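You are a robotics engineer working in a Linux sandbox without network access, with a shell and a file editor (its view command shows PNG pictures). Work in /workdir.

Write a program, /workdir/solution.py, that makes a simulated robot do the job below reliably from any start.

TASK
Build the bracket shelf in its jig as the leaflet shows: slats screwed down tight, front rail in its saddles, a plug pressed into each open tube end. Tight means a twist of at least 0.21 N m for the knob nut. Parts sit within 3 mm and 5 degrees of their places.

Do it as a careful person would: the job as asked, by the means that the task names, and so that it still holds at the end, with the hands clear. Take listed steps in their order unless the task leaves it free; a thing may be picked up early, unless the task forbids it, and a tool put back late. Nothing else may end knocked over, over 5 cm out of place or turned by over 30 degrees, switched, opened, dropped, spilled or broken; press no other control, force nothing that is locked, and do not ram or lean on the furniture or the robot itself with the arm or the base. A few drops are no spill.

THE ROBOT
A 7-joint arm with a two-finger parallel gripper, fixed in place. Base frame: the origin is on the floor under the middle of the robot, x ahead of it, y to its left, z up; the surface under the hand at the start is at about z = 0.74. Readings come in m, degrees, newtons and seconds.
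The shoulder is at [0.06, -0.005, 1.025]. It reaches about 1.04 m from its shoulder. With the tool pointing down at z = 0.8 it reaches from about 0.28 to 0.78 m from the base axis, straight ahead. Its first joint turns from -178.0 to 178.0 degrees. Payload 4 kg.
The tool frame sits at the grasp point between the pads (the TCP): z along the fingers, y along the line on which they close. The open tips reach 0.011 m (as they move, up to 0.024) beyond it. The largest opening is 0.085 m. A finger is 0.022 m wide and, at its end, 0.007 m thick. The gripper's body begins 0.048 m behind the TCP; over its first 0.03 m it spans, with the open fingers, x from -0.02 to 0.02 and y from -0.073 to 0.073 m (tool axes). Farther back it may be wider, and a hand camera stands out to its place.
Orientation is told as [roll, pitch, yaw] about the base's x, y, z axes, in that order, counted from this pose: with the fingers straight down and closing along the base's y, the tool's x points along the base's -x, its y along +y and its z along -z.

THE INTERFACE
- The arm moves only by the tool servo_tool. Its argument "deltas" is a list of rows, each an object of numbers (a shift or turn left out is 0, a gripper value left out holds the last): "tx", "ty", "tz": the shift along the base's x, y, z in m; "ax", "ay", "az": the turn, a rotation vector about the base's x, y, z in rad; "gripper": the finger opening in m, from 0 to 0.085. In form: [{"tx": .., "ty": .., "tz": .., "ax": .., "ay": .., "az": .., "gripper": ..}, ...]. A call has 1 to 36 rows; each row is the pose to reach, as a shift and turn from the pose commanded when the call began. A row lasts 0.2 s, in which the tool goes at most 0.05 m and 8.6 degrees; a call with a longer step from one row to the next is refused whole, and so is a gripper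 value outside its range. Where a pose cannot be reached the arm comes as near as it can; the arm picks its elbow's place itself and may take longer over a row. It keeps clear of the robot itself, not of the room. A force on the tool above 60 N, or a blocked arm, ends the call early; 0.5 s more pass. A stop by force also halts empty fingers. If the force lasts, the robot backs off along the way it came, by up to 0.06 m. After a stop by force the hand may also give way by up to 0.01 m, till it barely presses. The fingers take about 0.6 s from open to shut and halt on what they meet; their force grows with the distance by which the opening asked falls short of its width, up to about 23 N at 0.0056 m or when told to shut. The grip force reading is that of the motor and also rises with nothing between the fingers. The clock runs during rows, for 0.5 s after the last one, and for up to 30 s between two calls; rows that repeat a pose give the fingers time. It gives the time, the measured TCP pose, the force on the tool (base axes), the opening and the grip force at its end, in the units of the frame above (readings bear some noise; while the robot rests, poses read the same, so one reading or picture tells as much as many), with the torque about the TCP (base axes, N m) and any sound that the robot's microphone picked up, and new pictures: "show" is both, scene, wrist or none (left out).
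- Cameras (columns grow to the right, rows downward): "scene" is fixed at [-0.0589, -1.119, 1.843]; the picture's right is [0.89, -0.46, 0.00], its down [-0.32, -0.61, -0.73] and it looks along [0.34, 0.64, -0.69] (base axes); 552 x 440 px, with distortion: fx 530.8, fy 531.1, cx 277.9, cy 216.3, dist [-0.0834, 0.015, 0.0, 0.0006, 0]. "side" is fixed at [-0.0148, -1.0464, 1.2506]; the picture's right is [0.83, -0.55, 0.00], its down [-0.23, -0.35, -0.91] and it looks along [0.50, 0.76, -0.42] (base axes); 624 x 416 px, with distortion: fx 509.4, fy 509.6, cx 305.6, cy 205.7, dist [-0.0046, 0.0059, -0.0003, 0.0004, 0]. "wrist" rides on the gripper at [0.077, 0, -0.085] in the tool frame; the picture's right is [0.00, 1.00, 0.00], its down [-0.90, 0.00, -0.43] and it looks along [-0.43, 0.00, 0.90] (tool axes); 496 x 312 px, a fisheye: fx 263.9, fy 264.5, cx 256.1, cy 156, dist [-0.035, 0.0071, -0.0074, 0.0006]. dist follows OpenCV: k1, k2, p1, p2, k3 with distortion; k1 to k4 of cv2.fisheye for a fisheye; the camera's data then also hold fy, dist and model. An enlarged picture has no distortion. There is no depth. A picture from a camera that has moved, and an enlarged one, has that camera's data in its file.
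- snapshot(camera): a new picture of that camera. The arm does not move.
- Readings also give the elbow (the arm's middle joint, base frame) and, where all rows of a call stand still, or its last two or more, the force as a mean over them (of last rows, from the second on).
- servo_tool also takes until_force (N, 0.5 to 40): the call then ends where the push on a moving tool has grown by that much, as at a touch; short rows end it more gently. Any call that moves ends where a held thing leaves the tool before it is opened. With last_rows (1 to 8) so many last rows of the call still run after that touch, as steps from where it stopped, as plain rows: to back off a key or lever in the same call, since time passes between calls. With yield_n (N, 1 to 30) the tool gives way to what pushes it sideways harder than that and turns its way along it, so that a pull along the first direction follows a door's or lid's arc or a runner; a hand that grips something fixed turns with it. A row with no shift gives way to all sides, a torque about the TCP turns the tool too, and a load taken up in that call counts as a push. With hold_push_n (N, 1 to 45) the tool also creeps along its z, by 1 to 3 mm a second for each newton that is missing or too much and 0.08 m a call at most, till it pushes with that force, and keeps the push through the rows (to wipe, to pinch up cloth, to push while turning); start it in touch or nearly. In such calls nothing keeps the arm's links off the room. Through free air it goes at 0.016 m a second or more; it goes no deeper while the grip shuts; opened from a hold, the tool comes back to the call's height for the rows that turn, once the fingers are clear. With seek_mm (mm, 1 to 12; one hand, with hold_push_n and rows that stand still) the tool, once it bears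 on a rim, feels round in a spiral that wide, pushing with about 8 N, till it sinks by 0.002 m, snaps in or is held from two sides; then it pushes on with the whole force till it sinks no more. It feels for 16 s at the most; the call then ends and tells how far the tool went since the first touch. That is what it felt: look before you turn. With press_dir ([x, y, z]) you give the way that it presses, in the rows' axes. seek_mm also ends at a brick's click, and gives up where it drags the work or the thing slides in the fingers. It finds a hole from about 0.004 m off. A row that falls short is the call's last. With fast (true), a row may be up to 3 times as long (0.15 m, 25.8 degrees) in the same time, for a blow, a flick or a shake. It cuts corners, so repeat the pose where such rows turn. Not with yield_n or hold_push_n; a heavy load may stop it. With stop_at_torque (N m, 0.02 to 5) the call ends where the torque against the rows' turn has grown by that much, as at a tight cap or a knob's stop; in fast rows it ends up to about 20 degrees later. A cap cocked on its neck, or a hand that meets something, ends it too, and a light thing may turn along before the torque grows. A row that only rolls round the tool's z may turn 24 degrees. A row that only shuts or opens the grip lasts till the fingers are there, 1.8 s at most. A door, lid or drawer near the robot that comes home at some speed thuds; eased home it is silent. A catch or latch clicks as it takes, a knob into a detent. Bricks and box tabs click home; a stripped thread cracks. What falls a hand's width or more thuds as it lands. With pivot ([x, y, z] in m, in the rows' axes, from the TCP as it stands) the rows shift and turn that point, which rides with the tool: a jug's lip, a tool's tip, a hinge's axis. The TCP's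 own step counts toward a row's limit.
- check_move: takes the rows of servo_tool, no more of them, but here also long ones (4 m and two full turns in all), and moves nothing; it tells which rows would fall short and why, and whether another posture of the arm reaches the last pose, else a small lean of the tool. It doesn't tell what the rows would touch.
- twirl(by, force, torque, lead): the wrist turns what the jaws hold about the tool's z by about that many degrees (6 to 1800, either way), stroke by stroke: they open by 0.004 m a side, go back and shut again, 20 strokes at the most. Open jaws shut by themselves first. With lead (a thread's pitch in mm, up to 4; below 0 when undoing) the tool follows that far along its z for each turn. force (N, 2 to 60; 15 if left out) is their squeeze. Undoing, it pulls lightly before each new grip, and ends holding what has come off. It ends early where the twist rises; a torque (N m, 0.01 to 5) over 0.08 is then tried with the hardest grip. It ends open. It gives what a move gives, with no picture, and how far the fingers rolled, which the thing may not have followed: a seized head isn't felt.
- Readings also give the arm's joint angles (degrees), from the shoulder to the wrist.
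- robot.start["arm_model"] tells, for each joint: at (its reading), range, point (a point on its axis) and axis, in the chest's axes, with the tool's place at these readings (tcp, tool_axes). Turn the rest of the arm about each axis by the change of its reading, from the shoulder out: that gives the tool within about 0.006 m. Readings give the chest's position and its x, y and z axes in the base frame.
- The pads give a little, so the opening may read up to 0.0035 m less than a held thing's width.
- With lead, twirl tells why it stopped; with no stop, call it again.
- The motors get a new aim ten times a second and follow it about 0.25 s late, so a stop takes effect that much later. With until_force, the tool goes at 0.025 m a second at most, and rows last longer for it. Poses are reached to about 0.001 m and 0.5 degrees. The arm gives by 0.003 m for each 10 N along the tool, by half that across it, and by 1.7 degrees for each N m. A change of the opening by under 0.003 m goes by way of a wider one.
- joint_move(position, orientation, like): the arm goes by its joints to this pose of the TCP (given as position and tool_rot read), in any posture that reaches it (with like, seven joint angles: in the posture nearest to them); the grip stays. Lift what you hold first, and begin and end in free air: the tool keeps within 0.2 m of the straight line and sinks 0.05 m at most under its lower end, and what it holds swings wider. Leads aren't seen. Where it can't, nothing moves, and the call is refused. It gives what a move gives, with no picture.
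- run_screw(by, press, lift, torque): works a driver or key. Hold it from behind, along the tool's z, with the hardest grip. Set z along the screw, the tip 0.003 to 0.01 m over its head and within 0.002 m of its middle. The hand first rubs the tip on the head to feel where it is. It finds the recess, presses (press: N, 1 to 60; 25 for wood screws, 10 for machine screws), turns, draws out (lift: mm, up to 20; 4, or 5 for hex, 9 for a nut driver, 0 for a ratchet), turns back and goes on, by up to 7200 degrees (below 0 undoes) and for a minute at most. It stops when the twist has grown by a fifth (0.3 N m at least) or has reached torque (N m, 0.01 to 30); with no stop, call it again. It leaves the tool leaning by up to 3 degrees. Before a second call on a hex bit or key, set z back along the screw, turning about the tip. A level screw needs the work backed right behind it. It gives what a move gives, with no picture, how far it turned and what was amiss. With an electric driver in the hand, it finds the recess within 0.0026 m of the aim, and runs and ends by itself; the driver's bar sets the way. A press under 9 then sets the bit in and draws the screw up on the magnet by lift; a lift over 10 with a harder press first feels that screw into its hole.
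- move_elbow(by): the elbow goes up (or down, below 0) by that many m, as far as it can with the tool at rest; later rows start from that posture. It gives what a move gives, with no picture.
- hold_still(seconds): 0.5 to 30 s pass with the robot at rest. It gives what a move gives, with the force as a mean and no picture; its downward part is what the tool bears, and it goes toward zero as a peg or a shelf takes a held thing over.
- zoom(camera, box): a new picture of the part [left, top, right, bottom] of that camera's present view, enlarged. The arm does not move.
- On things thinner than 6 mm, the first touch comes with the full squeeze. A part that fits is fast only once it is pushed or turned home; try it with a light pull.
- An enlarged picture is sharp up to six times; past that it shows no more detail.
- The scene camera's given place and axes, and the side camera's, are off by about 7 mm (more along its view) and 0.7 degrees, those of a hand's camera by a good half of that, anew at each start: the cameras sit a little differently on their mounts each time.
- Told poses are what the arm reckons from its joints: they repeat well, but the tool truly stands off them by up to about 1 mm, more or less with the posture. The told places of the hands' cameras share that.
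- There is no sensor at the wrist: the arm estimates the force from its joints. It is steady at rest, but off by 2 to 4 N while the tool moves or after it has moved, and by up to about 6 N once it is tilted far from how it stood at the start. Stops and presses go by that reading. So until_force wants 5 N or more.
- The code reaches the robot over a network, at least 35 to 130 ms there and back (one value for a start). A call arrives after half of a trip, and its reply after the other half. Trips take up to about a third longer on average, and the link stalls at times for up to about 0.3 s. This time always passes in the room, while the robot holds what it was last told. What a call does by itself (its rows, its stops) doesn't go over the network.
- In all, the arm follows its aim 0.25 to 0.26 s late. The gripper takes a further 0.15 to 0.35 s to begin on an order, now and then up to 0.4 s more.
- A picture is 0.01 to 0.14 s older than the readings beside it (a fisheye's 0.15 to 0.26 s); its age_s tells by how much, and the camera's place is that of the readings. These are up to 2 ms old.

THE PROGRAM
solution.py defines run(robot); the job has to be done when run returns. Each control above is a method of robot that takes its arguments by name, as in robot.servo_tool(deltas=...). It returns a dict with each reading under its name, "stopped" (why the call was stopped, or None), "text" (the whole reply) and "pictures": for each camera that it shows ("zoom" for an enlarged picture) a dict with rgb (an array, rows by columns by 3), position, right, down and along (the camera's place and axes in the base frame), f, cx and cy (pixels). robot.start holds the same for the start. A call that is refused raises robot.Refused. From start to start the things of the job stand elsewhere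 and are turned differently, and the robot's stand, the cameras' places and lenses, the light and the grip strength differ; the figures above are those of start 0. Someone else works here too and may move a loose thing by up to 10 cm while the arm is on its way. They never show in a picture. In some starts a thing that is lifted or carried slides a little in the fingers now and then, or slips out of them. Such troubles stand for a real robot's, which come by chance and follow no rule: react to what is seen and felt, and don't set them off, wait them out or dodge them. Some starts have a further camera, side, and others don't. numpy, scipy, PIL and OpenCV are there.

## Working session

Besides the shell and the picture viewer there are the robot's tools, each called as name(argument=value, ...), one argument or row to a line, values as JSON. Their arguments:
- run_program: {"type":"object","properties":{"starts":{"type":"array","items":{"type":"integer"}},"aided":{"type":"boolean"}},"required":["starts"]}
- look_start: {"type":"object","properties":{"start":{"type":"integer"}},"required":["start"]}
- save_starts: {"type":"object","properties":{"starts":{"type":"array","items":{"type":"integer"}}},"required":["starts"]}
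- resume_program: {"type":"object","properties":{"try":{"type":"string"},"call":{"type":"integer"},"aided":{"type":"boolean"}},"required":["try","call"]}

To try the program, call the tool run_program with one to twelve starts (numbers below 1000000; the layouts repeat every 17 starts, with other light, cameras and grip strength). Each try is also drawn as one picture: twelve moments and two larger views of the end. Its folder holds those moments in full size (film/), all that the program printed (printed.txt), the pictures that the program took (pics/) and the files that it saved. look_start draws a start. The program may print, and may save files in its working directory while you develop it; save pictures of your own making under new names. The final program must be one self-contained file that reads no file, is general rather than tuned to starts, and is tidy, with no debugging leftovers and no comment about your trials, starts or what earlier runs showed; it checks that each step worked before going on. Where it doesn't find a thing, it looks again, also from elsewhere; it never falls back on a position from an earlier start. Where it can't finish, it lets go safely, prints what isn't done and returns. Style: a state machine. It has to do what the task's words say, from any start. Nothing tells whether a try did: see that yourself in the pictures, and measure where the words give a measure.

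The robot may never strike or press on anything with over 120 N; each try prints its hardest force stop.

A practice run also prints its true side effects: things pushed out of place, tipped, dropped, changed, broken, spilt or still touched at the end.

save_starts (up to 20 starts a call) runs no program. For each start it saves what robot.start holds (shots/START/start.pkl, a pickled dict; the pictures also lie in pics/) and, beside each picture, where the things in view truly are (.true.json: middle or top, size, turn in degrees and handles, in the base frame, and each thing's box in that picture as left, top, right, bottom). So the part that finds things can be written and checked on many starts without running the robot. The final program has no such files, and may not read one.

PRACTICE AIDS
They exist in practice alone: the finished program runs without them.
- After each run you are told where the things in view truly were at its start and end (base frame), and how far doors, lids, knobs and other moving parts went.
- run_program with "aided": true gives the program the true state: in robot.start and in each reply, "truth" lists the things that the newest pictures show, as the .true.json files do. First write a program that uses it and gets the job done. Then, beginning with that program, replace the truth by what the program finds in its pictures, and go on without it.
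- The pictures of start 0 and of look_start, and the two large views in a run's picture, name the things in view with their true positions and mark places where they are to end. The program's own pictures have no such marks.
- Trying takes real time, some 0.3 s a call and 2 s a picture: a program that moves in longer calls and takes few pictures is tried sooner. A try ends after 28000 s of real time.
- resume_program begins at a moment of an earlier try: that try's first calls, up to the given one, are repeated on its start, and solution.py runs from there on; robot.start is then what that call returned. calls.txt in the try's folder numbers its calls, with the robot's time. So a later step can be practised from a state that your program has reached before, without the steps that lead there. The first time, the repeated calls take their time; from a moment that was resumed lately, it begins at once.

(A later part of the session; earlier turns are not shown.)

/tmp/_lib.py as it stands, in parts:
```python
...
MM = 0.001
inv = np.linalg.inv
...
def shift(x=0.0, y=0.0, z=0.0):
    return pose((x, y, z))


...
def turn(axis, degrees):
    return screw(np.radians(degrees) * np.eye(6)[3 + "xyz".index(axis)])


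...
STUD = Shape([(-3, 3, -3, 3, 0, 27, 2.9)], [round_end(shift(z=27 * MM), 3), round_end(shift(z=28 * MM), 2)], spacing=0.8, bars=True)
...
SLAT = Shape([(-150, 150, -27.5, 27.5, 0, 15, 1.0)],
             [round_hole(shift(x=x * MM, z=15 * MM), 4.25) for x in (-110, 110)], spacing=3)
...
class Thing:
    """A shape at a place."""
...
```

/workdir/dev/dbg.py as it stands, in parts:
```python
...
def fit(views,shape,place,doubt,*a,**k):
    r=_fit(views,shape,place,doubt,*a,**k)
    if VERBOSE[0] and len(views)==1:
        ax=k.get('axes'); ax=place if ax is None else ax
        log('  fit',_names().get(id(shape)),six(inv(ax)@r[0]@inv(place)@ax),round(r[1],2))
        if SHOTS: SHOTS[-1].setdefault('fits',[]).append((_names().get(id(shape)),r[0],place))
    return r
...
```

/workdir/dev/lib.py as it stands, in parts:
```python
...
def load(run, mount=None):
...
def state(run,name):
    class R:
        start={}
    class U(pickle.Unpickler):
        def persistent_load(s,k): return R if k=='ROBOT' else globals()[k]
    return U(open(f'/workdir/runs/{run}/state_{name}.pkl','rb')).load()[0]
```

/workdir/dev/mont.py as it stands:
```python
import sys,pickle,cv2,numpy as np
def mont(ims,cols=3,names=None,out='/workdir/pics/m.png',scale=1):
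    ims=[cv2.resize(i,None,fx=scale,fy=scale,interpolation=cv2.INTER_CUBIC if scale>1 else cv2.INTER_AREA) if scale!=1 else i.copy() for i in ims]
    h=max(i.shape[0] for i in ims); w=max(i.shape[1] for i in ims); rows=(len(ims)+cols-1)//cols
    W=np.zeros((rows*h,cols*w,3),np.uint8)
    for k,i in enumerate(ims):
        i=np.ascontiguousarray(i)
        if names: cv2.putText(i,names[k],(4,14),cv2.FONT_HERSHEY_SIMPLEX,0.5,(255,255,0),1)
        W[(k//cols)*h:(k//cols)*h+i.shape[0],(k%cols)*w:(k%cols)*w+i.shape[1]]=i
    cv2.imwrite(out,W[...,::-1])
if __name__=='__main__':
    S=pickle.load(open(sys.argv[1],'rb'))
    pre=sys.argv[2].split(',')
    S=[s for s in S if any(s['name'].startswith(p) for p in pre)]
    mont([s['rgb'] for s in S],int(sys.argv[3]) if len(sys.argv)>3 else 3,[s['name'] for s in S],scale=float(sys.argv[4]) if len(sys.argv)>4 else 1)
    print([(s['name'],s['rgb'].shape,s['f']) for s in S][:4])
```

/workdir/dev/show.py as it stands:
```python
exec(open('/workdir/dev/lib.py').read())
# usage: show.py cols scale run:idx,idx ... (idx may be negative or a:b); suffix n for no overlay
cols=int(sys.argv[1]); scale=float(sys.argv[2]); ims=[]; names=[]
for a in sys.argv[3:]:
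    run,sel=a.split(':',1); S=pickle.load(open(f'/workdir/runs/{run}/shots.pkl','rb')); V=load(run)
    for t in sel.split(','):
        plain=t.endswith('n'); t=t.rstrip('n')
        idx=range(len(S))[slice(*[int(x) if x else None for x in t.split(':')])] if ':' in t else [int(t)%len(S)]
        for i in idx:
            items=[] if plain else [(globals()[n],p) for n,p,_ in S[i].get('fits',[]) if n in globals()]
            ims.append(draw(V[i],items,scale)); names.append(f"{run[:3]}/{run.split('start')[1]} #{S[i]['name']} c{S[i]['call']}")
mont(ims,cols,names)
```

run_program(
  starts=[2,3,4,5],
)

```text
start 2: the program ran to its end; ended at 418 s after 283 calls; force stops 0; side effects: none; picture: runs/036_start2/film.png
truly, at the start (base frame, m): shelf bracket middle [0.127, -0.634, 0.752], turned 135.0 degrees; shelf bracket middle [-0.008, -0.657, 0.752], turned -52.0 degrees; pine slat middle [0.417, -0.188, 0.747], turned -39.0 degrees; pine slat middle [0.55, -0.168, 0.747], turned -46.0 degrees; front rail middle [0.604, -0.084, 0.752], turned -44.0 degrees; knob nut middle [0.128, -0.343, 0.75], turned 138.0 degrees; knob nut middle [0.036, -0.435, 0.75], turned 53.0 degrees; knob nut middle [0.12, -0.284, 0.75], turned 131.0 degrees; knob nut middle [0.069, -0.729, 0.75], turned -127.0 degrees; tube plug middle [0.611, 0.062, 0.758], turned -135.0 degrees; tube plug middle [0.571, 0.023, 0.758], turned -135.0 degrees; tube plug middle [0.653, 0.02, 0.758], turned -135.0 degrees; tube plug middle [0.614, -0.02, 0.758], turned -135.0 degrees; tube plug middle [0.696, -0.023, 0.758], turned -135.0 degrees; tube plug middle [0.656, -0.062, 0.758], turned -135.0 degrees
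truly, at the end (base frame, m): shelf bracket middle [0.363, -0.282, 0.866], turned -135.0 degrees; shelf bracket middle [0.208, -0.437, 0.866], turned -135.0 degrees; pine slat middle [0.326, -0.4, 0.959], turned -135.0 degrees; pine slat middle [0.267, -0.342, 0.959], turned -136.0 degrees; front rail middle [0.604, -0.084, 0.752], turned -44.0 degrees; knob nut middle [0.128, -0.343, 0.75], turned 138.0 degrees; knob nut middle [0.036, -0.435, 0.75], turned 53.0 degrees; knob nut middle [0.12, -0.284, 0.75], turned 131.0 degrees; knob nut middle [0.069, -0.729, 0.75], turned -127.0 degrees; tube plug middle [0.287, -0.516, 0.951], turned 135.0 degrees; tube plug middle [0.443, -0.361, 0.951], turned 135.0 degrees; tube plug middle [0.12, -0.349, 0.939], turned 45.0 degrees; tube plug middle [0.276, -0.194, 0.939], turned 45.0 degrees; tube plug middle [0.696, -0.023, 0.758], turned -135.0 degrees; tube plug middle [0.656, -0.062, 0.758], turned -135.0 degrees
front slat: the slat is not seen at its place
  (call 281 t 417.8 )
not done: front slat
not done: back left knob nut
not done: back right knob nut
not done: front left knob nut
not done: front right knob nut
not done: front rail
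not done: plug in the rail's left end
not done: plug in the rail's right end
end: calls 283 cpu 26 wall 545

start 3: the program ran to its end; ended at 445 s after 291 calls; force stops 0; side effects: none; picture: runs/036_start3/film.png
truly, at the start (base frame, m): shelf bracket middle [0.242, -0.547, 0.752], turned 134.0 degrees; shelf bracket middle [0.105, -0.592, 0.752], turned 28.0 degrees; pine slat middle [0.577, -0.14, 0.747], turned -48.0 degrees; pine slat middle [0.65, -0.09, 0.747], turned -47.0 degrees; front rail middle [0.798, -0.07, 0.752], turned -47.0 degrees; knob nut middle [0.18, -0.36, 0.75], turned -120.0 degrees; knob nut middle [0.161, -0.531, 0.75], turned -120.0 degrees; knob nut middle [0.256, -0.261, 0.75], turned -88.0 degrees; knob nut middle [0.156, -0.613, 0.75], turned -122.0 degrees; tube plug middle [0.752, 0.133, 0.758], turned -135.0 degrees; tube plug middle [0.713, 0.093, 0.758], turned -135.0 degrees; tube plug middle [0.795, 0.09, 0.758], turned -135.0 degrees; tube plug middle [0.755, 0.051, 0.758], turned -135.0 degrees; tube plug middle [0.837, 0.048, 0.758], turned -135.0 degrees; tube plug middle [0.798, 0.008, 0.758], turned -135.0 degrees
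truly, at the end (base frame, m): shelf bracket middle [0.505, -0.211, 0.866], turned -135.0 degrees; shelf bracket middle [0.349, -0.366, 0.866], turned -135.0 degrees; pine slat middle [0.468, -0.331, 0.959], turned -135.0 degrees; pine slat middle [0.411, -0.27, 0.959], turned -135.0 degrees; front rail middle [0.798, -0.07, 0.752], turned -47.0 degrees; knob nut middle [0.18, -0.36, 0.75], turned -120.0 degrees; knob nut middle [0.161, -0.531, 0.75], turned -120.0 degrees; knob nut middle [0.256, -0.261, 0.75], turned -88.0 degrees; knob nut middle [0.156, -0.613, 0.75], turned -122.0 degrees; tube plug middle [0.418, -0.123, 0.939], turned 45.0 degrees; tube plug middle [0.584, -0.29, 0.951], turned -135.0 degrees; tube plug middle [0.795, 0.09, 0.758], turned -135.0 degrees; tube plug middle [0.428, -0.446, 0.951], turned 134.0 degrees; tube plug middle [0.837, 0.048, 0.758], turned -135.0 degrees; tube plug middle [0.262, -0.278, 0.939], turned 45.0 degrees
back left knob nut: the knob cannot be reached
  (call 289 t 444.6 )
not done: back left knob nut
not done: back right knob nut
not done: front left knob nut
not done: front right knob nut
not done: front rail
not done: plug in the rail's left end
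not done: plug in the rail's right end
end: calls 291 cpu 33 wall 562

start 4: the program ran to its end; ended at 1106 s after 363 calls; force stops 0; side effects: none; picture: runs/036_start4/film.png
truly, at the start (base frame, m): shelf bracket middle [0.162, -0.613, 0.752], turned 140.0 degrees; shelf bracket middle [0.042, -0.637, 0.752], turned -50.0 degrees; pine slat middle [0.561, -0.266, 0.747], turned -41.0 degrees; pine slat middle [0.622, -0.208, 0.747], turned -44.0 degrees; front rail middle [0.704, -0.136, 0.752], turned -37.0 degrees; knob nut middle [0.119, -0.402, 0.75], turned -74.0 degrees; knob nut middle [0.138, -0.638, 0.75], turned -142.0 degrees; knob nut middle [0.031, -0.654, 0.75], turned -145.0 degrees; knob nut middle [0.096, -0.538, 0.75], turned -112.0 degrees; tube plug middle [0.682, 0.062, 0.758], turned -135.0 degrees; tube plug middle [0.642, 0.022, 0.758], turned -135.0 degrees; tube plug middle [0.724, 0.02, 0.758], turned -135.0 degrees; tube plug middle [0.684, -0.02, 0.758], turned -135.0 degrees; tube plug middle [0.766, -0.023, 0.758], turned -135.0 degrees; tube plug middle [0.727, -0.062, 0.758], turned -135.0 degrees
truly, at the end (base frame, m): shelf bracket middle [0.433, -0.281, 0.866], turned -135.0 degrees; shelf bracket middle [0.278, -0.436, 0.866], turned -135.0 degrees; pine slat middle [0.396, -0.4, 0.959], turned 45.0 degrees; pine slat middle [0.339, -0.34, 0.959], turned -135.0 degrees; front rail middle [0.704, -0.136, 0.752], turned -37.0 degrees; knob nut middle [0.474, -0.322, 0.977], turned -47.0 degrees; knob nut middle [0.415, -0.263, 0.977], turned -102.0 degrees; knob nut middle [0.031, -0.654, 0.75], turned -145.0 degrees; knob nut middle [0.319, -0.477, 0.977], turned -116.0 degrees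; tube plug middle [0.358, -0.516, 0.951], turned 135.0 degrees; tube plug middle [0.512, -0.361, 0.951], turned -135.0 degrees; tube plug middle [0.191, -0.349, 0.939], turned -135.0 degrees; tube plug middle [0.346, -0.193, 0.939], turned -135.0 degrees; tube plug middle [0.766, -0.023, 0.758], turned -135.0 degrees; tube plug middle [0.727, -0.062, 0.758], turned -135.0 degrees
front left knob nut: the knob is not seen at its place
  (call 361 t 1105.1 )
not done: front left knob nut
not done: front right knob nut
not done: front rail
not done: plug in the rail's left end
not done: plug in the rail's right end
end: calls 363 cpu 28 wall 1735

start 5: the program ran to its end; ended at 109 s after 72 calls; force stops 0; side effects: shelf bracket0 is still touched; picture: runs/036_start5/film.png
truly, at the start (base frame, m): shelf bracket middle [0.48, -0.255, 0.752], turned -175.0 degrees; shelf bracket middle [0.452, -0.386, 0.752], turned 70.0 degrees; pine slat middle [0.415, 0.273, 0.747], turned -1.0 degrees; pine slat middle [0.376, 0.362, 0.747], turned 1.0 degrees; front rail middle [0.463, 0.455, 0.752], turned 3.0 degrees; knob nut middle [0.243, -0.075, 0.75], turned 68.0 degrees; knob nut middle [0.468, -0.247, 0.75], turned -81.0 degrees; knob nut middle [0.387, -0.258, 0.75], turned -93.0 degrees; knob nut middle [0.27, -0.233, 0.75], turned 101.0 degrees; tube plug middle [0.338, 0.576, 0.758], turned -90.0 degrees; tube plug middle [0.338, 0.52, 0.758], turned -90.0 degrees; tube plug middle [0.398, 0.576, 0.758], turned -90.0 degrees; tube plug middle [0.398, 0.52, 0.758], turned -90.0 degrees; tube plug middle [0.458, 0.576, 0.758], turned -90.0 degrees; tube plug middle [0.458, 0.52, 0.758], turned -90.0 degrees
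truly, at the end (base frame, m): shelf bracket middle [0.309, 0.112, 0.764], turned -91.0 degrees; shelf bracket middle [0.452, -0.386, 0.752], turned 70.0 degrees; pine slat middle [0.415, 0.273, 0.747], turned -1.0 degrees; pine slat middle [0.376, 0.362, 0.747], turned 1.0 degrees; front rail middle [0.463, 0.455, 0.752], turned 3.0 degrees; knob nut middle [0.243, -0.075, 0.75], turned 68.0 degrees; knob nut middle [0.468, -0.247, 0.75], turned -81.0 degrees; knob nut middle [0.387, -0.258, 0.75], turned -93.0 degrees; knob nut middle [0.27, -0.233, 0.75], turned 101.0 degrees; tube plug middle [0.338, 0.576, 0.758], turned -90.0 degrees; tube plug middle [0.338, 0.52, 0.758], turned -90.0 degrees; tube plug middle [0.398, 0.576, 0.758], turned -90.0 degrees; tube plug middle [0.398, 0.52, 0.758], turned -90.0 degrees; tube plug middle [0.458, 0.576, 0.758], turned -90.0 degrees; tube plug middle [0.458, 0.52, 0.758], turned -90.0 degrees
left bracket: the bracket is not seen at its place
  (call 70 t 108.3 )
not done: left bracket
not done: right bracket
not done: plug in the left upright
not done: plug in the right upright
not done: plug in the left arm
not done: plug in the right arm
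not done: back slat
not done: front slat
not done: back left knob nut
not done: back right knob nut
not done: front left knob nut
not done: front right knob nut
not done: front rail
not done: plug in the rail's left end
not done: plug in the rail's right end
end: calls 72 cpu 10 wall 123
```

```bash
cd /workdir; tail -42 runs/036_start5/log.txt | cut -c1-190; echo; tail -32 runs/036_start2/log.txt | cut -c1-190
```

```text
  [38] servo 3  t=62.9 p=[504.1 -176.0 801.5] F=[0.9 -0.9 0.3] w=45.2 
  [39] servo 7 {'until_force': 10} t=64.9 p=[503.8 -176.0 766.0] F=[3.1 -1.6 0.6] w=45.2 
  [40] servo 1  t=66.8 p=[503.8 -176.0 766.0] F=[1.9 -1.7 2.2] w=24.8 
  [41] servo 5  t=68.5 p=[503.4 -176.5 816.6] F=[3.6 -1.2 -7.4] w=24.8 
  [42] joint   t=71.2 p=[428.0 -125.7 1058.8] F=[0.8 -1.1 -6.1] w=24.8 
  [43] joint   t=74.1 p=[388.9 -84.7 1005.9] F=[1.3 -3.1 -6.8] w=24.8 
  [44] servo 1  t=75.0 p=[389.1 -84.7 1006.7] F=[2.0 -1.3 -7.8] w=24.8 
  fit BRACKET [-0.24  0.1   0.5   0.33 -0.93 -0.03] 0.92
  [46] servo 2  t=76.2 p=[388.2 -85.8 957.7] F=[0.7 -2.8 -5.5] w=24.8 
  [47] servo 4 {'until_force': 10} t=77.8 p=[388.5 -84.3 947.0] F=[1.2 -1.9 -4.2] w=24.8 stopped in row 4: the force on the tool changed by as much as was asked; the commanded pose now lies 
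  [48] servo 1  t=79.1 p=[387.9 -85.4 947.1] F=[-0.1 -2.6 -1.0] w=40.8 
  [49] servo 4  t=80.5 p=[376.0 -134.0 946.9] F=[0.8 -2.4 -1.4] w=40.8 
  [50] servo 5  t=82.2 p=[376.8 -134.1 1047.3] F=[0.4 -3.1 0.1] w=40.8 
  [51] servo 1  t=83.5 p=[376.8 -134.1 1047.2] F=[0.6 -2.8 -0.1] w=60.8 
  [52] joint   t=86.2 p=[364.2 -61.2 1069.5] F=[2.1 -2.1 -1.6] w=60.8 
  [53] joint   t=88.4 p=[400.2 -72.5 1051.3] F=[1.4 -1.1 0.7] w=60.8 
  [54] servo 1  t=89.2 p=[400.0 -73.0 1051.0] F=[1.7 -1.4 0.9] w=60.8 
  fit BRACKET [-2.21  0.22 -0.3   0.22  1.14 -0.8 ] 0.87
  [56] servo 3  t=90.7 p=[395.3 -72.9 995.8] F=[2.1 -1.3 -0.4] w=60.8 
  [57] servo 7 {'until_force': 10} t=92.7 p=[392.0 -71.5 961.0] F=[3.0 -1.7 0.0] w=60.8 
  [58] servo 1  t=94.1 p=[392.0 -71.3 960.8] F=[2.7 -1.2 -0.2] w=24.8 
  [59] servo 5  t=95.8 p=[391.5 -71.5 1011.0] F=[1.9 -3.4 -6.4] w=24.8 
  [60] joint   t=98.3 p=[416.6 158.6 1003.8] F=[2.8 -0.8 -2.1] w=0.0 
  [61] servo 1  t=99.1 p=[417.5 158.1 1004.1] F=[3.5 -1.8 -1.3] w=0.0 stopped in row 1: the held thing left the tool; the commanded pose is now the measured one
  fit BRACKET [ 0.77 -0.07  0.03 -0.01 -0.41 -0.08] 0.43
  fit BRACKET [ 0.68 -0.04 -0.66 -0.01 -1.23 -0.13] 0.43
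  fit BRACKET [-0.14 -0.01 -1.77  0.01  3.68 -0.39] 0.39
  fit BRACKET [ 1.65  0.2   0.29  0.06 -1.44  0.54] 0.41
  fit BRACKET [ 1.31 -0.03 -1.06 -0.01  1.8  -0.16] 0.39
  fit BRACKET [ 0.53  0.53 -0.08  0.14  1.91  0.09] 0.35
  fit BRACKET [ 2.12 -0.11 -0.39 -0.01 -2.78  0.23] 0.4
  [63] servo 1  t=100.2 p=[426.4 158.5 987.7] F=[2.2 -0.6 -0.9] w=0.0 
  [64] servo 3  t=101.5 p=[439.4 158.2 985.1] F=[2.3 -1.0 -1.4] w=0.0 
  [65] servo 4 {'until_force': 15} t=103.0 p=[439.0 158.1 966.5] F=[2.1 -1.1 -0.5] w=0.0 
  [66] servo 3 {'until_force': 15} t=104.2 p=[441.1 158.2 952.0] F=[1.9 -1.7 -1.1] w=0.0 
  [67] servo 1  t=105.4 p=[441.0 158.2 952.2] F=[1.2 -0.2 -1.1] w=16.0 
  [68] servo 7  t=107.5 p=[440.6 158.3 1042.6] F=[2.2 -0.3 -1.0] w=16.0 
  [69] servo 1  t=108.3 p=[440.6 158.2 1042.1] F=[2.0 -0.8 -1.0] w=16.0 
  judge left bracket
  fit BRACKET [-1.83  0.34  0.4  -0.26  0.06  0.53] 0.24
== RECOVER
STATE r70 call 70 t 108.3

  judge back slat
  fit SLAT [ 0.22  0.05  0.13 -0.06 -0.03 -0.1 ] 0.95
STATE 7c257 call 257 t 383.0
== next; cpu 24 wall 489
  [258] servo 1  t=384.2 p=[303.4 -423.6 1051.8] F=[-0.1 0.0 -0.2] w=65.3 
  [259] joint   t=386.7 p=[463.2 -342.4 1097.2] F=[-1.2 -0.6 -0.2] w=65.3 
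  [260] joint   t=388.8 p=[571.7 -191.8 842.5] F=[1.7 -0.7 0.3] w=65.3 
  [261] servo 1  t=389.6 p=[571.6 -192.2 843.0] F=[0.7 -0.2 0.4] w=65.3 
  fit SLAT [-0.42 -0.3   0.32 -0.   -0.    0.04] 0.89
  [263] servo 2  t=390.6 p=[571.8 -191.2 798.5] F=[0.1 -0.1 0.9] w=65.3 
  [264] servo 7 {'until_force': 10} t=392.6 p=[571.7 -191.7 763.3] F=[0.2 0.5 0.9] w=65.3 
  [265] servo 1  t=394.2 p=[571.6 -191.5 763.1] F=[-0.1 0.6 0.2] w=55.3 
  [266] servo 5  t=395.8 p=[571.8 -192.1 813.4] F=[0.3 -0.7 -1.9] w=55.3 
  [267] joint   t=397.6 p=[607.1 -205.2 972.7] F=[-0.6 -0.8 -1.8] w=55.3 
  [268] joint   t=400.8 p=[273.4 -385.9 1150.6] F=[0.6 -0.6 -2.3] w=55.3 
  [269] joint   t=402.2 p=[281.3 -401.2 1024.6] F=[0.8 -0.1 -0.9] w=54.8 
  [270] servo 1  t=403.0 p=[282.3 -401.2 1025.1] F=[0.0 0.5 -1.7] w=54.8 
  fit SLAT [ 0.14  0.14  0.41 -0.    1.26 -0.01] 1.0
  [272] servo 1  t=403.8 p=[282.3 -401.2 1024.7] F=[0.3 0.0 -1.1] w=54.8 
  fit SLAT [-0.06  0.16  0.13  0.03  0.23  0.  ] 1.0
  fit STUD [ 0.73 -0.07 -0.32 -0.   -0.    0.  ] 0.85
  [274] servo 7  t=405.8 p=[247.4 -366.9 1007.5] F=[-0.3 0.5 -1.7] w=54.8 
  [275] servo 2  t=406.8 p=[246.5 -367.0 1006.7] F=[0.6 1.1 -1.1] w=54.8 
  [276] servo 9 {'until_force': 8} t=408.0 p=[246.9 -367.1 1004.2] F=[1.1 0.1 1.4] w=54.8 stopped in row 3: the force on the tool changed by as much as was asked; the commanded pose now lies
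  [277] servo 10 {'hold_push_n': 10 'seek_mm': 3} t=414.2 p=[244.8 -363.8 975.9] F=[-1.8 1.1 0.7] w=55.3 the tool went since the first touch: [-0.0021, 0.0034, -0.0284] | stopped in row 10: 
  [278] servo 1  t=415.3 p=[244.6 -363.9 975.9] F=[0.2 1.7 0.9] w=65.3 
  [279] servo 6  t=417.1 p=[248.8 -359.8 1055.6] F=[-1.0 0.7 -1.5] w=65.3 
  [280] servo 1  t=417.8 p=[249.2 -359.8 1055.3] F=[-0.7 0.6 -0.1] w=65.3 
  judge front slat
  fit SLAT [-2.93  1.4  -0.21 -0.05  0.09 -0.65] 0.92
== RECOVER
STATE r281 call 281 t 417.8
```

View /workdir/runs/036_start5/film.png

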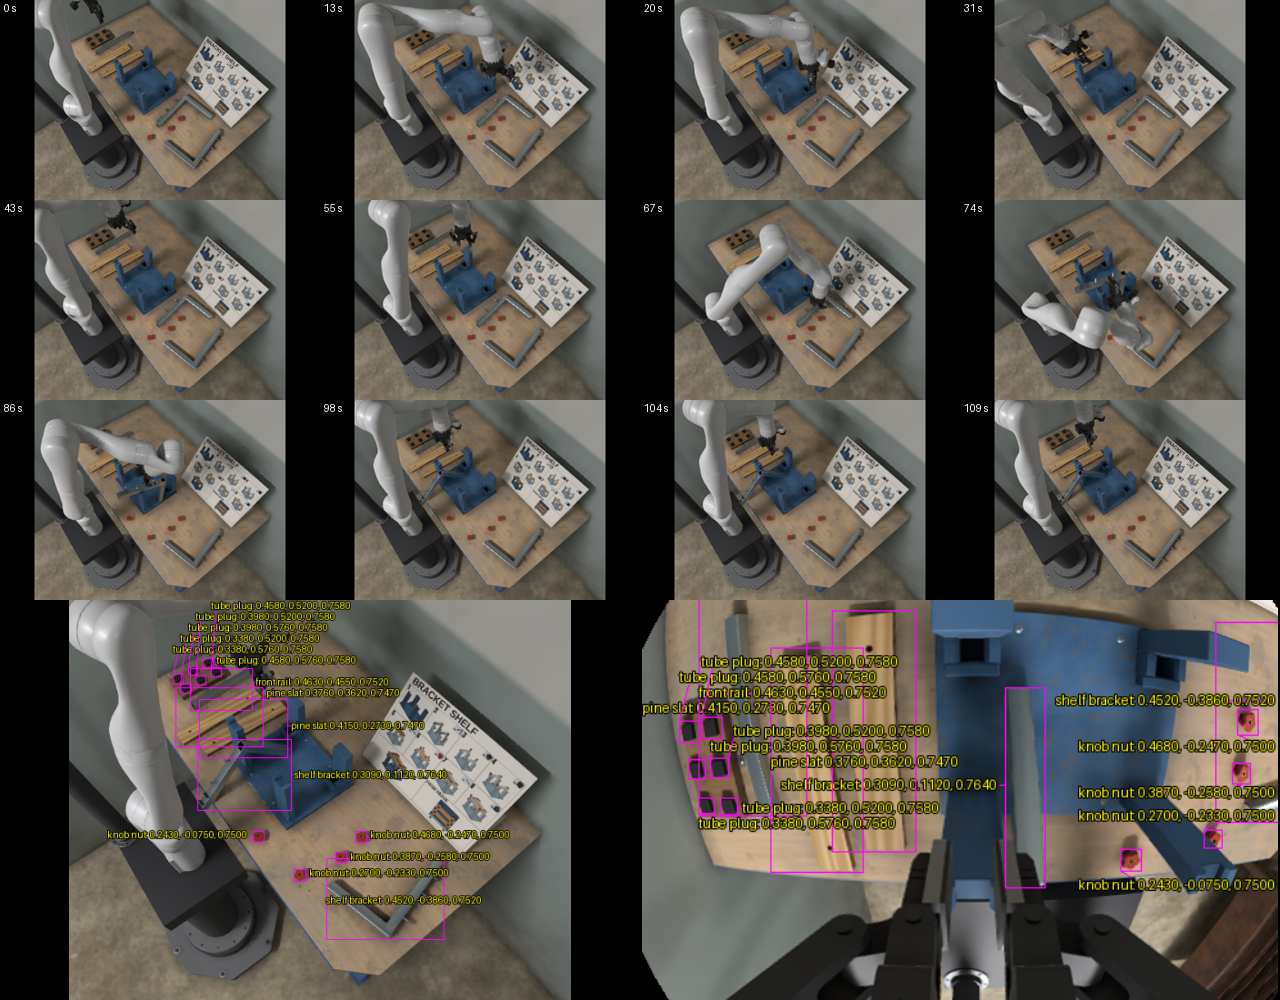

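```bash
cd /workdir; grep -B9 -A6 "judge .* slat" runs/036_start[34]/log.txt | grep -v "STATE\|== next" | cut -d/ -f3 | cut -c8-170; echo; tail -78 runs/036_start4/log.txt | cut -c1-260
```

```text
-  fit SLAT [0.16 0.01 0.05 0.08 0.03 0.38] 0.98
-  [259] servo 1  t=401.5 p=[480.3 -386.8 1023.7] F=[0.4 -1.8 -1.7] w=55.0 
-  fit SLAT [-0.1   0.17 -0.05  0.15 -0.03  0.01] 1.0
-  fit STUD [ 0.26  0.39  0.07 -0.    0.   -0.  ] 0.89
-  [261] servo 7  t=403.6 p=[445.5 -351.9 1006.1] F=[0.8 -0.3 1.1] w=55.0 
-  [262] servo 9 {'until_force': 8} t=405.9 p=[445.8 -352.8 974.3] F=[0.1 0.5 5.0] w=55.0 
-  [263] servo 1  t=407.9 p=[445.7 -352.8 974.3] F=[0.1 0.8 1.0] w=65.3 
-  [264] servo 6  t=409.6 p=[445.9 -351.8 1051.5] F=[0.8 -1.1 0.0] w=65.3 
-  [265] servo 1  t=410.4 p=[445.9 -351.9 1051.0] F=[0.5 -1.4 -0.2] w=65.3 
:  judge back slat
-  fit SLAT [ 0.74 -0.88  0.31 -0.2  -0.06  0.16] 0.94
-  [267] servo 1  t=411.6 p=[445.8 -351.9 1051.0] F=[0.7 -1.6 -0.2] w=65.3 
-  [268] joint   t=414.0 p=[578.9 -258.4 1115.6] F=[-0.4 -0.4 -0.2] w=65.3 
-  [269] joint   t=416.2 p=[672.5 -113.5 842.5] F=[-0.5 0.3 0.8] w=65.3 

-  [281] servo 1  t=431.9 p=[423.8 -330.1 1024.3] F=[-0.2 -0.5 0.6] w=54.7 
-  fit SLAT [-0.17  0.23 -0.08  0.09 -0.05 -0.06] 1.0
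-  fit STUD [ 1.31  0.57 -0.25 -0.    0.   -0.  ] 0.79
-  [283] servo 7  t=434.0 p=[389.5 -295.8 1006.8] F=[-0.3 -1.2 -1.1] w=54.7 
-  [284] servo 9 {'until_force': 8} t=435.3 p=[389.6 -295.8 1002.7] F=[-0.1 -0.5 0.0] w=54.7 stopped in row 4: the force on the tool changed by as much as was aske
-  [285] servo 10 {'hold_push_n': 10 'seek_mm': 3} t=440.9 p=[388.4 -292.9 974.6] F=[-1.2 -2.6 0.9] w=54.7 the tool went since the first touch: [-0.0011, 0.0031, -
-  [286] servo 1  t=442.1 p=[388.4 -292.8 974.5] F=[0.2 -2.2 0.2] w=65.3 
-  [287] servo 6  t=443.8 p=[387.5 -295.1 1054.6] F=[-0.6 -0.3 0.9] w=65.3 
-  [288] servo 1  t=444.6 p=[387.5 -295.0 1054.3] F=[-0.6 -0.4 1.2] w=65.3 
:  judge front slat
-  fit SLAT [ 0.34  2.84  0.23  0.07 -0.    0.1 ] 0.91
-== RECOVER

-  fit SLAT [-0.14  0.06 -0.12 -0.05 -0.09  0.23] 0.97
-  [257] servo 1  t=395.3 p=[410.8 -456.9 1025.4] F=[0.2 -1.6 -1.8] w=55.1 
-  fit SLAT [-0.14  0.26 -0.02  0.07  0.06 -0.04] 1.0
-  fit STUD [-0.19  0.66 -0.13  0.   -0.    0.  ] 0.96
-  [259] servo 7  t=397.4 p=[374.9 -421.9 1007.0] F=[-0.6 -1.7 -3.2] w=55.1 
-  [260] servo 9 {'until_force': 8} t=399.9 p=[374.9 -421.7 975.3] F=[-2.3 0.4 2.4] w=55.1 
-  [261] servo 1  t=401.5 p=[374.8 -421.6 975.3] F=[-2.1 -0.5 -2.5] w=65.7 
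-  [262] servo 6  t=403.3 p=[374.2 -422.0 1052.1] F=[-2.5 -0.7 -2.3] w=65.7 
-  [263] servo 1  t=404.1 p=[374.3 -422.1 1051.7] F=[-2.6 -0.9 -2.2] w=65.7 
:  judge back slat
-  fit SLAT [ 0.24  0.83  0.65 -0.04  0.1  -0.03] 0.96
-  [265] servo 1  t=405.5 p=[374.3 -422.0 1051.8] F=[-2.4 -0.9 -2.1] w=65.7 
-  [266] joint   t=407.0 p=[369.5 -414.9 1125.3] F=[-0.3 -0.9 -2.9] w=65.7 
-  [267] joint   t=410.7 p=[663.2 -236.9 932.7] F=[-0.1 -2.5 -1.4] w=65.7 

-  [280] servo 1  t=428.3 p=[353.7 -400.6 1024.4] F=[-0.3 -0.6 -3.6] w=54.7 
-  fit SLAT [-0.13  0.19 -0.05  0.11 -0.07 -0.02] 1.0
-  fit STUD [ 0.81  0.92 -0.31  0.   -0.    0.  ] 0.83
-  [282] servo 7  t=430.4 p=[318.9 -365.4 1006.5] F=[-2.1 -2.1 -2.9] w=54.7 
-  [283] servo 9 {'until_force': 8} t=431.8 p=[319.1 -365.5 1002.5] F=[-1.8 -1.5 -1.5] w=54.7 stopped in row 4: the force on the tool changed by as much as was ask
-  [284] servo 10 {'hold_push_n': 10 'seek_mm': 3} t=437.0 p=[316.6 -364.2 974.4] F=[-2.0 -1.7 -1.5] w=54.7 the tool went since the first touch: [-0.0027, 0.0012, 
-  [285] servo 1  t=438.7 p=[316.6 -364.3 974.4] F=[-2.5 -0.5 -0.4] w=65.7 
-  [286] servo 6  t=440.7 p=[315.6 -365.3 1054.5] F=[-1.6 -0.5 -1.3] w=65.7 
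-  [287] servo 1  t=441.5 p=[315.5 -365.4 1054.1] F=[-2.3 -0.7 -1.7] w=65.7 
:  judge front slat
-  fit SLAT [-1.3   1.95  0.3  -0.1   0.05  0.14] 0.9
-  [289] servo 1  t=443.4 p=[315.5 -365.4 1054.2] F=[-2.0 -1.0 -1.7] w=45.6 
-  [290] joint   t=445.2 p=[300.9 -344.0 1176.7] F=[-2.1 -1.3 -1.9] w=45.6 
-  [291] joint   t=448.1 p=[123.9 -438.7 951.1] F=[-0.9 -0.9 -1.5] w=45.6 

  [296] servo 7 {'until_force': 10} t=453.6 p=[119.8 -401.1 770.8] F=[-1.6 -0.2 -1.0] w=45.6 
  [297] servo 1  t=455.5 p=[119.8 -401.2 771.0] F=[-2.2 -0.7 -1.7] w=28.5 
  [298] servo 5  t=457.3 p=[119.1 -401.0 821.6] F=[-1.9 -1.9 -1.2] w=28.5 
  [299] joint   t=459.6 p=[128.6 -447.1 1020.2] F=[-0.7 0.2 -3.1] w=28.5 
  [300] joint   t=462.8 p=[431.8 -265.5 1251.9] F=[-0.5 -4.1 -1.8] w=28.5 
  [301] joint   t=464.7 p=[475.3 -296.2 1028.3] F=[-0.9 -2.0 -1.2] w=28.5 
  [302] servo 1  t=465.5 p=[475.4 -296.1 1028.2] F=[-1.4 -1.5 -2.5] w=28.5 
  fit KNOB [-0.02  0.26 -0.21 -0.06 -0.6  -0.2 ] 0.9
  fit STUD [-0.5  -0.24  0.02  0.   -0.    0.  ] 0.9
  [304] servo 2  t=466.7 p=[474.3 -321.8 1020.3] F=[0.3 -1.7 -1.8] w=28.5 
  [305] servo 2  t=467.7 p=[474.3 -321.1 1013.8] F=[-1.9 -2.1 -1.7] w=28.5 
  [306] servo 5 {'until_force': 6} t=469.4 p=[474.7 -321.0 1004.0] F=[-1.7 -2.1 -1.6] w=28.5 stopped in row 5: the force on the tool changed by as much as was asked; the commanded pose now lies on the row's line, as far along as the tool got
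  [307] twirl  {'by': 1800 'lead': 1.0 'torque': 0.32} t=531.4 p=[474.3 -321.1 1001.2] F=[-0.7 -1.6 -0.6] w=42.9 
  [308] twirl  {'by': 1800 'lead': 1.0 'torque': 0.32} t=604.4 p=[474.7 -321.6 999.1] F=[-1.3 -0.9 -2.7] w=42.9 
  [309] twirl  {'by': 1800 'lead': 1.0 'torque': 0.32} t=665.4 p=[474.3 -320.5 997.3] F=[-1.1 -0.2 -1.4] w=42.9 stopped: the twist at the wrist rose to the torque asked for
  [310] servo 1  t=666.7 p=[474.3 -320.5 997.3] F=[-1.5 -0.1 -0.9] w=58.9 
  [311] servo 3  t=667.9 p=[474.5 -321.4 1037.9] F=[-1.9 -0.8 -2.2] w=58.9 
  [312] servo 1  t=668.7 p=[474.6 -321.2 1037.4] F=[-1.1 -0.5 -3.1] w=58.9 
  judge back left knob nut
  fit KNOB [ -1.24   0.73   0.39   0.17  -0.13 -28.42] 0.87
STATE 9c313 call 313 t 668.7
== next; cpu 25 wall 910
  [314] servo 1  t=670.7 p=[474.6 -321.1 1037.5] F=[-1.4 -0.4 -3.2] w=44.8 
  [315] joint   t=673.1 p=[310.1 -485.7 1082.9] F=[-1.8 -0.5 -1.8] w=44.8 
  [316] joint   t=675.2 p=[95.5 -538.0 831.4] F=[-0.3 -0.9 -0.3] w=44.8 
  [317] servo 1  t=676.0 p=[95.9 -538.3 831.9] F=[-1.0 -1.6 -1.6] w=44.8 
  fit KNOB [-0.5   0.4   0.24  0.   -0.   -0.27] 0.86
  [319] servo 2  t=677.2 p=[96.3 -537.0 806.9] F=[-0.2 -0.7 -1.4] w=44.8 
  [320] servo 7 {'until_force': 10} t=679.2 p=[96.0 -536.4 771.7] F=[-1.4 -1.8 -2.0] w=44.8 
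  [321] servo 1  t=681.1 p=[96.0 -536.3 771.9] F=[-1.2 -1.4 -2.8] w=28.5 
  [322] servo 5  t=682.7 p=[96.1 -536.7 822.1] F=[-1.7 -1.1 -2.5] w=28.5 
  [323] joint   t=684.2 p=[98.0 -559.1 899.6] F=[-2.0 -1.7 -3.1] w=28.5 
  [324] joint   t=687.2 p=[316.2 -446.2 1100.3] F=[-0.9 -0.2 -2.5] w=28.5 
  [325] joint   t=688.5 p=[319.6 -451.4 1028.0] F=[-1.6 -0.6 -2.2] w=28.5 
  [326] servo 1  t=689.3 p=[319.6 -451.4 1028.4] F=[-1.6 -0.8 -2.0] w=28.5 
  fit KNOB [-0.07  0.28 -0.18 -0.05 -0.58  0.44] 0.91
  fit STUD [-0.36 -0.12  0.01  0.   -0.    0.  ] 0.86
  [328] servo 2  t=691.2 p=[319.3 -475.4 1021.8] F=[-0.5 -1.6 -1.3] w=28.5 
  [329] servo 2  t=692.2 p=[319.4 -475.6 1015.2] F=[-0.9 -1.3 -1.1] w=28.5 
  [330] servo 5 {'until_force': 6} t=694.0 p=[319.1 -475.9 1004.4] F=[-2.6 -3.2 -1.5] w=28.5 stopped in row 5: the force on the tool changed by as much as was asked; the commanded pose now lies on the row's line, as far along as the tool got
  [331] twirl  {'by': 1800 'lead': 1.0 'torque': 0.32} t=756.0 p=[318.4 -476.6 1002.3] F=[-0.8 -1.5 -1.2] w=42.9 
  [332] twirl  {'by': 1800 'lead': 1.0 'torque': 0.32} t=829.6 p=[319.4 -476.7 1000.2] F=[-2.1 -1.1 -1.5] w=42.9 
  [333] twirl  {'by': 1800 'lead': 1.0 'torque': 0.32} t=889.3 p=[319.6 -476.4 997.7] F=[-1.8 -2.9 -1.8] w=43.7 stopped: the twist at the wrist rose to the torque asked for
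  [334] servo 1  t=890.5 p=[319.6 -476.4 997.7] F=[-1.2 -2.2 -1.4] w=59.7 
  [335] servo 3  t=891.7 p=[319.6 -476.0 1038.4] F=[-1.1 -0.1 -1.9] w=59.7 
  [336] servo 1  t=892.5 p=[319.7 -476.2 1037.7] F=[-0.7 -0.7 -1.6] w=59.7 
  judge back right knob nut
  fit KNOB [ -0.64   1.14   0.64   0.19  -0.07 -26.46] 0.87
STATE 10c337 call 337 t 892.5
== next; cpu 27 wall 1325
  [338] servo 1  t=894.5 p=[319.7 -476.2 1037.8] F=[0.1 -0.8 -1.8] w=44.8 
  [339] joint   t=896.3 p=[244.7 -577.8 1022.5] F=[0.0 -2.5 -2.7] w=44.8 
  [340] joint   t=898.0 p=[137.8 -637.6 831.2] F=[-0.5 0.5 0.0] w=44.8 
  [341] servo 1  t=898.8 p=[138.1 -637.4 831.9] F=[-0.8 -1.1 -1.2] w=44.8 
  fit KNOB [-1.02  0.09  0.44  0.   -0.    1.22] 0.84
  [343] servo 2  t=900.0 p=[137.7 -637.7 806.9] F=[-0.8 0.1 -1.6] w=44.8 
  [344] servo 7 {'until_force': 10} t=902.0 p=[137.7 -637.4 771.0] F=[-2.1 0.1 0.1] w=44.8 
  [345] servo 1  t=903.2 p=[138.0 -638.1 771.9] F=[-2.0 -1.0 -0.5] w=28.5 
  [346] servo 5  t=905.0 p=[137.7 -638.1 822.1] F=[-1.8 -0.9 -3.0] w=28.5 
  [347] joint   t=907.8 p=[329.2 -480.4 1100.2] F=[-0.5 -0.4 -2.7] w=28.5 
  [348] joint   t=910.3 p=[394.4 -265.7 1029.3] F=[-0.4 -0.8 -2.3] w=28.5 
  [349] servo 1  t=911.1 p=[394.4 -265.6 1029.3] F=[-0.7 -1.1 -1.9] w=28.5 
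  fit KNOB [ 0.71  0.18 -0.13 -0.08 -0.4  -0.08] 0.9
  fit STUD [-0.88  1.71 -0.05  0.   -0.   -0.  ] 0.73
  [351] servo 2  t=912.3 p=[419.5 -262.9 1020.9] F=[-0.8 -1.0 -3.8] w=28.5 
  [352] servo 2  t=913.3 p=[419.3 -263.3 1014.6] F=[-1.6 -0.8 -1.1] w=28.5 
  [353] servo 5 {'until_force': 6} t=914.6 p=[419.3 -263.6 1012.0] F=[-0.7 -2.9 -1.2] w=28.5 stopped in row 3: the force on the tool changed by as much as was asked; the commanded pose now lies on the row's line, as far along as the tool got
  [354] servo 6 {'hold_push_n': 8 'seek_mm': 3} t=919.5 p=[414.9 -262.6 1004.7] F=[-2.8 -1.0 -0.8] w=28.5 the tool went since the first touch: [-0.0044, 0.0007, -0.0071] | stopped in row 6: it sank and bears again, or is held from two sides; the commanded pose
  [355] twirl  {'by': 1800 'lead': 1.0 'torque': 0.32} t=985.5 p=[415.1 -262.4 1002.5] F=[-1.0 -3.6 -1.6] w=42.9 
  [356] twirl  {'by': 1800 'lead': 1.0 'torque': 0.32} t=1045.8 p=[415.2 -262.9 1000.7] F=[-1.2 -1.1 -2.8] w=44.1 
  [357] twirl  {'by': 1800 'lead': 1.0 'torque': 0.32} t=1101.8 p=[415.0 -262.2 999.6] F=[-3.7 -0.6 -2.4] w=44.1 stopped: the twist at the wrist rose to the torque asked for
  [358] servo 1  t=1103.0 p=[415.0 -262.2 999.6] F=[-3.4 -0.5 -2.4] w=60.0 
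  [359] servo 3  t=1104.3 p=[414.7 -262.3 1039.8] F=[-1.1 -2.4 -3.2] w=60.0 
  [360] servo 1  t=1105.1 p=[414.7 -262.3 1039.4] F=[-2.0 -1.8 -1.5] w=60.0 
  judge front left knob nut
  fit KNOB [ -1.76   2.85  -0.38  -0.02   0.12 -26.24] 0.72
== RECOVER
STATE r361 call 361 t 1105.1
```

```bash
cd /workdir; python3 - <<'E'
import pickle
S=pickle.load(open('runs/036_start4/shots.pkl','rb'))
print([(i,s['call'],[f[0] for f in s.get('fits',[])]) for i,s in enumerate(S) if s['call']>250])
E
cat start0/pics/000_scene.json | head -c 600; ls start0/pics; python3 -c "
import json
d=json.load(open('/workdir/shots/4/pics/000_scene.true.json'))
print(d.keys()); print(d['things'][0]); print([k for k in d if k!='things'])"
```

```text
[(34, 256, ['SLAT']), (35, 258, ['SLAT', 'STUD']), (36, 264, ['SLAT']), (37, 270, ['SLAT']), (38, 279, ['SLAT']), (39, 281, ['SLAT', 'STUD']), (40, 288, ['SLAT']), (41, 294, ['KNOB']), (42, 303, ['KNOB', 'STUD']), (43, 313, ['KNOB']), (44, 318, ['KNOB']), (45, 327, ['KNOB', 'STUD']), (46, 337, ['KNOB']), (47, 342, ['KNOB']), (48, 350, ['KNOB', 'STUD']), (49, 361, ['KNOB']), (50, 363, [])]
{"position": [-0.0589, -1.119, 1.843], "right": [0.886, -0.4636, 0.0], "down": [-0.3183, -0.6083, -0.7271], "along": [0.3371, 0.6442, -0.6866], "f": 530.8, "cx": 277.9, "cy": 216.3, "fy": 531.1, "dist": [-0.0834, 0.015, 0.0, 0.0006, 0], "model": "radial", "age_s": 0.031}000_scene.json
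000_scene.png
000_side.json
000_side.png
000_wrist.json
000_wrist.png
dict_keys(['time_s', 'things'])
{'name': 'shelf bracket', 'centre': [0.162, -0.613, 0.752], 'size': [0.025, 0.25, 0.228], 'yaw': 140.0, 'tilt': 90, 'foot_top_z': [0.74, 0.765], 'box': [269, 230, 399, 302]}
['time_s']
```

```bash
cd /workdir; python3 dev/show.py 3 0.8 036_start4:35,39,42,45,48,40
```

```text
(no output)
```

View /workdir/pics/m.png

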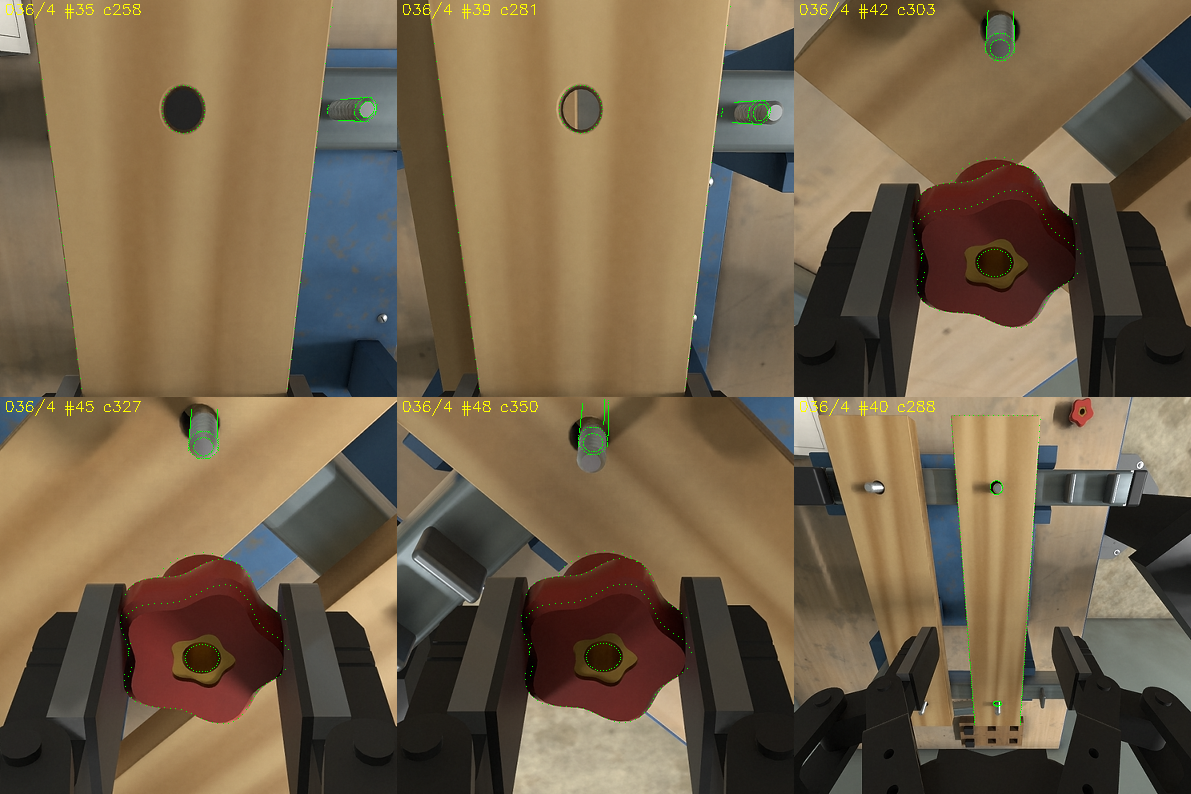

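```bash
cd /workdir; cat > dev/t.py <<'E'
exec(open('/workdir/dev/lib.py').read())
for run,st in (('036_start4','r361'),('036_start3','r289'),('036_start2','r281')):
    S=pickle.load(open(f'runs/{run}/shots.pkl','rb')); V=load(run); job=state(run,st); J=job.bench.jig.place
    for i,s in enumerate(S):
        for n,p,p0 in s.get('fits',[]):
            if n=='STUD':
                loc=inv(J)@p0; front=loc[0,3]<-0.1
                slat=[Thing(SLAT,pp) for nn,pp,_ in s['fits'] if nn=='SLAT']+[q for q in job.bench.parts if q.shape is SLAT and not q.loose and s['fits'][0][0]=='KNOB']
                if s['fits'][0][0]=='KNOB' and front and len(slat)<2: slat.append(Thing(SLAT,J@shift(-0.138,0,0.212)@turn('z',90)))
                for dx in ((-2,-3.5,-5) if front else (-1,0,1)):
                    g=J@shift(x=dx*MM)@loc
                    r,a,_=fit([V[i]],STUD,g,(2,2,0.3,0,0,0),(2,1.5,1,0.7),things=slat,axes=J)
                    print(run,i,s['fits'][0][0],dx,((inv(J)@r)[:3,3]*1000).round(2),round(a,2))
E
python3 dev/t.py
```

```text
036_start4 35 SLAT -1 [ -55.15 -109.34  211.97] 0.95
036_start4 35 SLAT 0 [ -55.14 -109.34  211.97] 0.96
036_start4 35 SLAT 1 [ -55.14 -109.34  211.98] 0.95
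036_start4 39 SLAT -2 [-137.91 -109.04  211.97] 0.93
036_start4 39 SLAT -3.5 [-138.   -109.04  211.96] 0.94
036_start4 39 SLAT -5 [-138.01 -109.04  211.95] 0.95
036_start4 42 KNOB -1 [-55.5  109.76 212.  ] 0.9
036_start4 42 KNOB 0 [-55.49 109.75 212.  ] 0.89
036_start4 42 KNOB 1 [-55.49 109.75 212.01] 0.89
036_start4 45 KNOB -1 [ -55.36 -110.12  212.  ] 0.87
036_start4 45 KNOB 0 [ -55.36 -110.13  212.  ] 0.87
036_start4 45 KNOB 1 [ -55.35 -110.13  212.01] 0.87
036_start4 48 KNOB -2 [-139.09  109.11  212.02] 0.9
036_start4 48 KNOB -3.5 [-139.11  109.1   212.01] 0.9
036_start4 48 KNOB -5 [-139.11  109.09  212.  ] 0.9
036_start3 35 SLAT -1 [ -54.77 -109.62  212.01] 0.89
036_start3 35 SLAT 0 [ -54.76 -109.62  212.01] 0.89
036_start3 35 SLAT 1 [ -54.75 -109.62  212.02] 0.89
036_start3 39 SLAT -2 [-137.56 -109.43  212.  ] 0.92
036_start3 39 SLAT -3.5 [-137.63 -109.43  211.99] 0.93
036_start3 39 SLAT -5 [-137.68 -109.42  211.98] 0.92
036_start2 35 SLAT -1 [ -54.95 -109.78  211.99] 0.95
036_start2 35 SLAT 0 [ -54.94 -109.78  212.  ] 0.95
036_start2 35 SLAT 1 [ -54.93 -109.78  212.01] 0.95
036_start2 39 SLAT -2 [-137.55 -110.07  211.99] 0.93
036_start2 39 SLAT -3.5 [-137.59 -110.07  211.98] 0.93
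036_start2 39 SLAT -5 [-138.04 -110.06  211.98] 0.92
```

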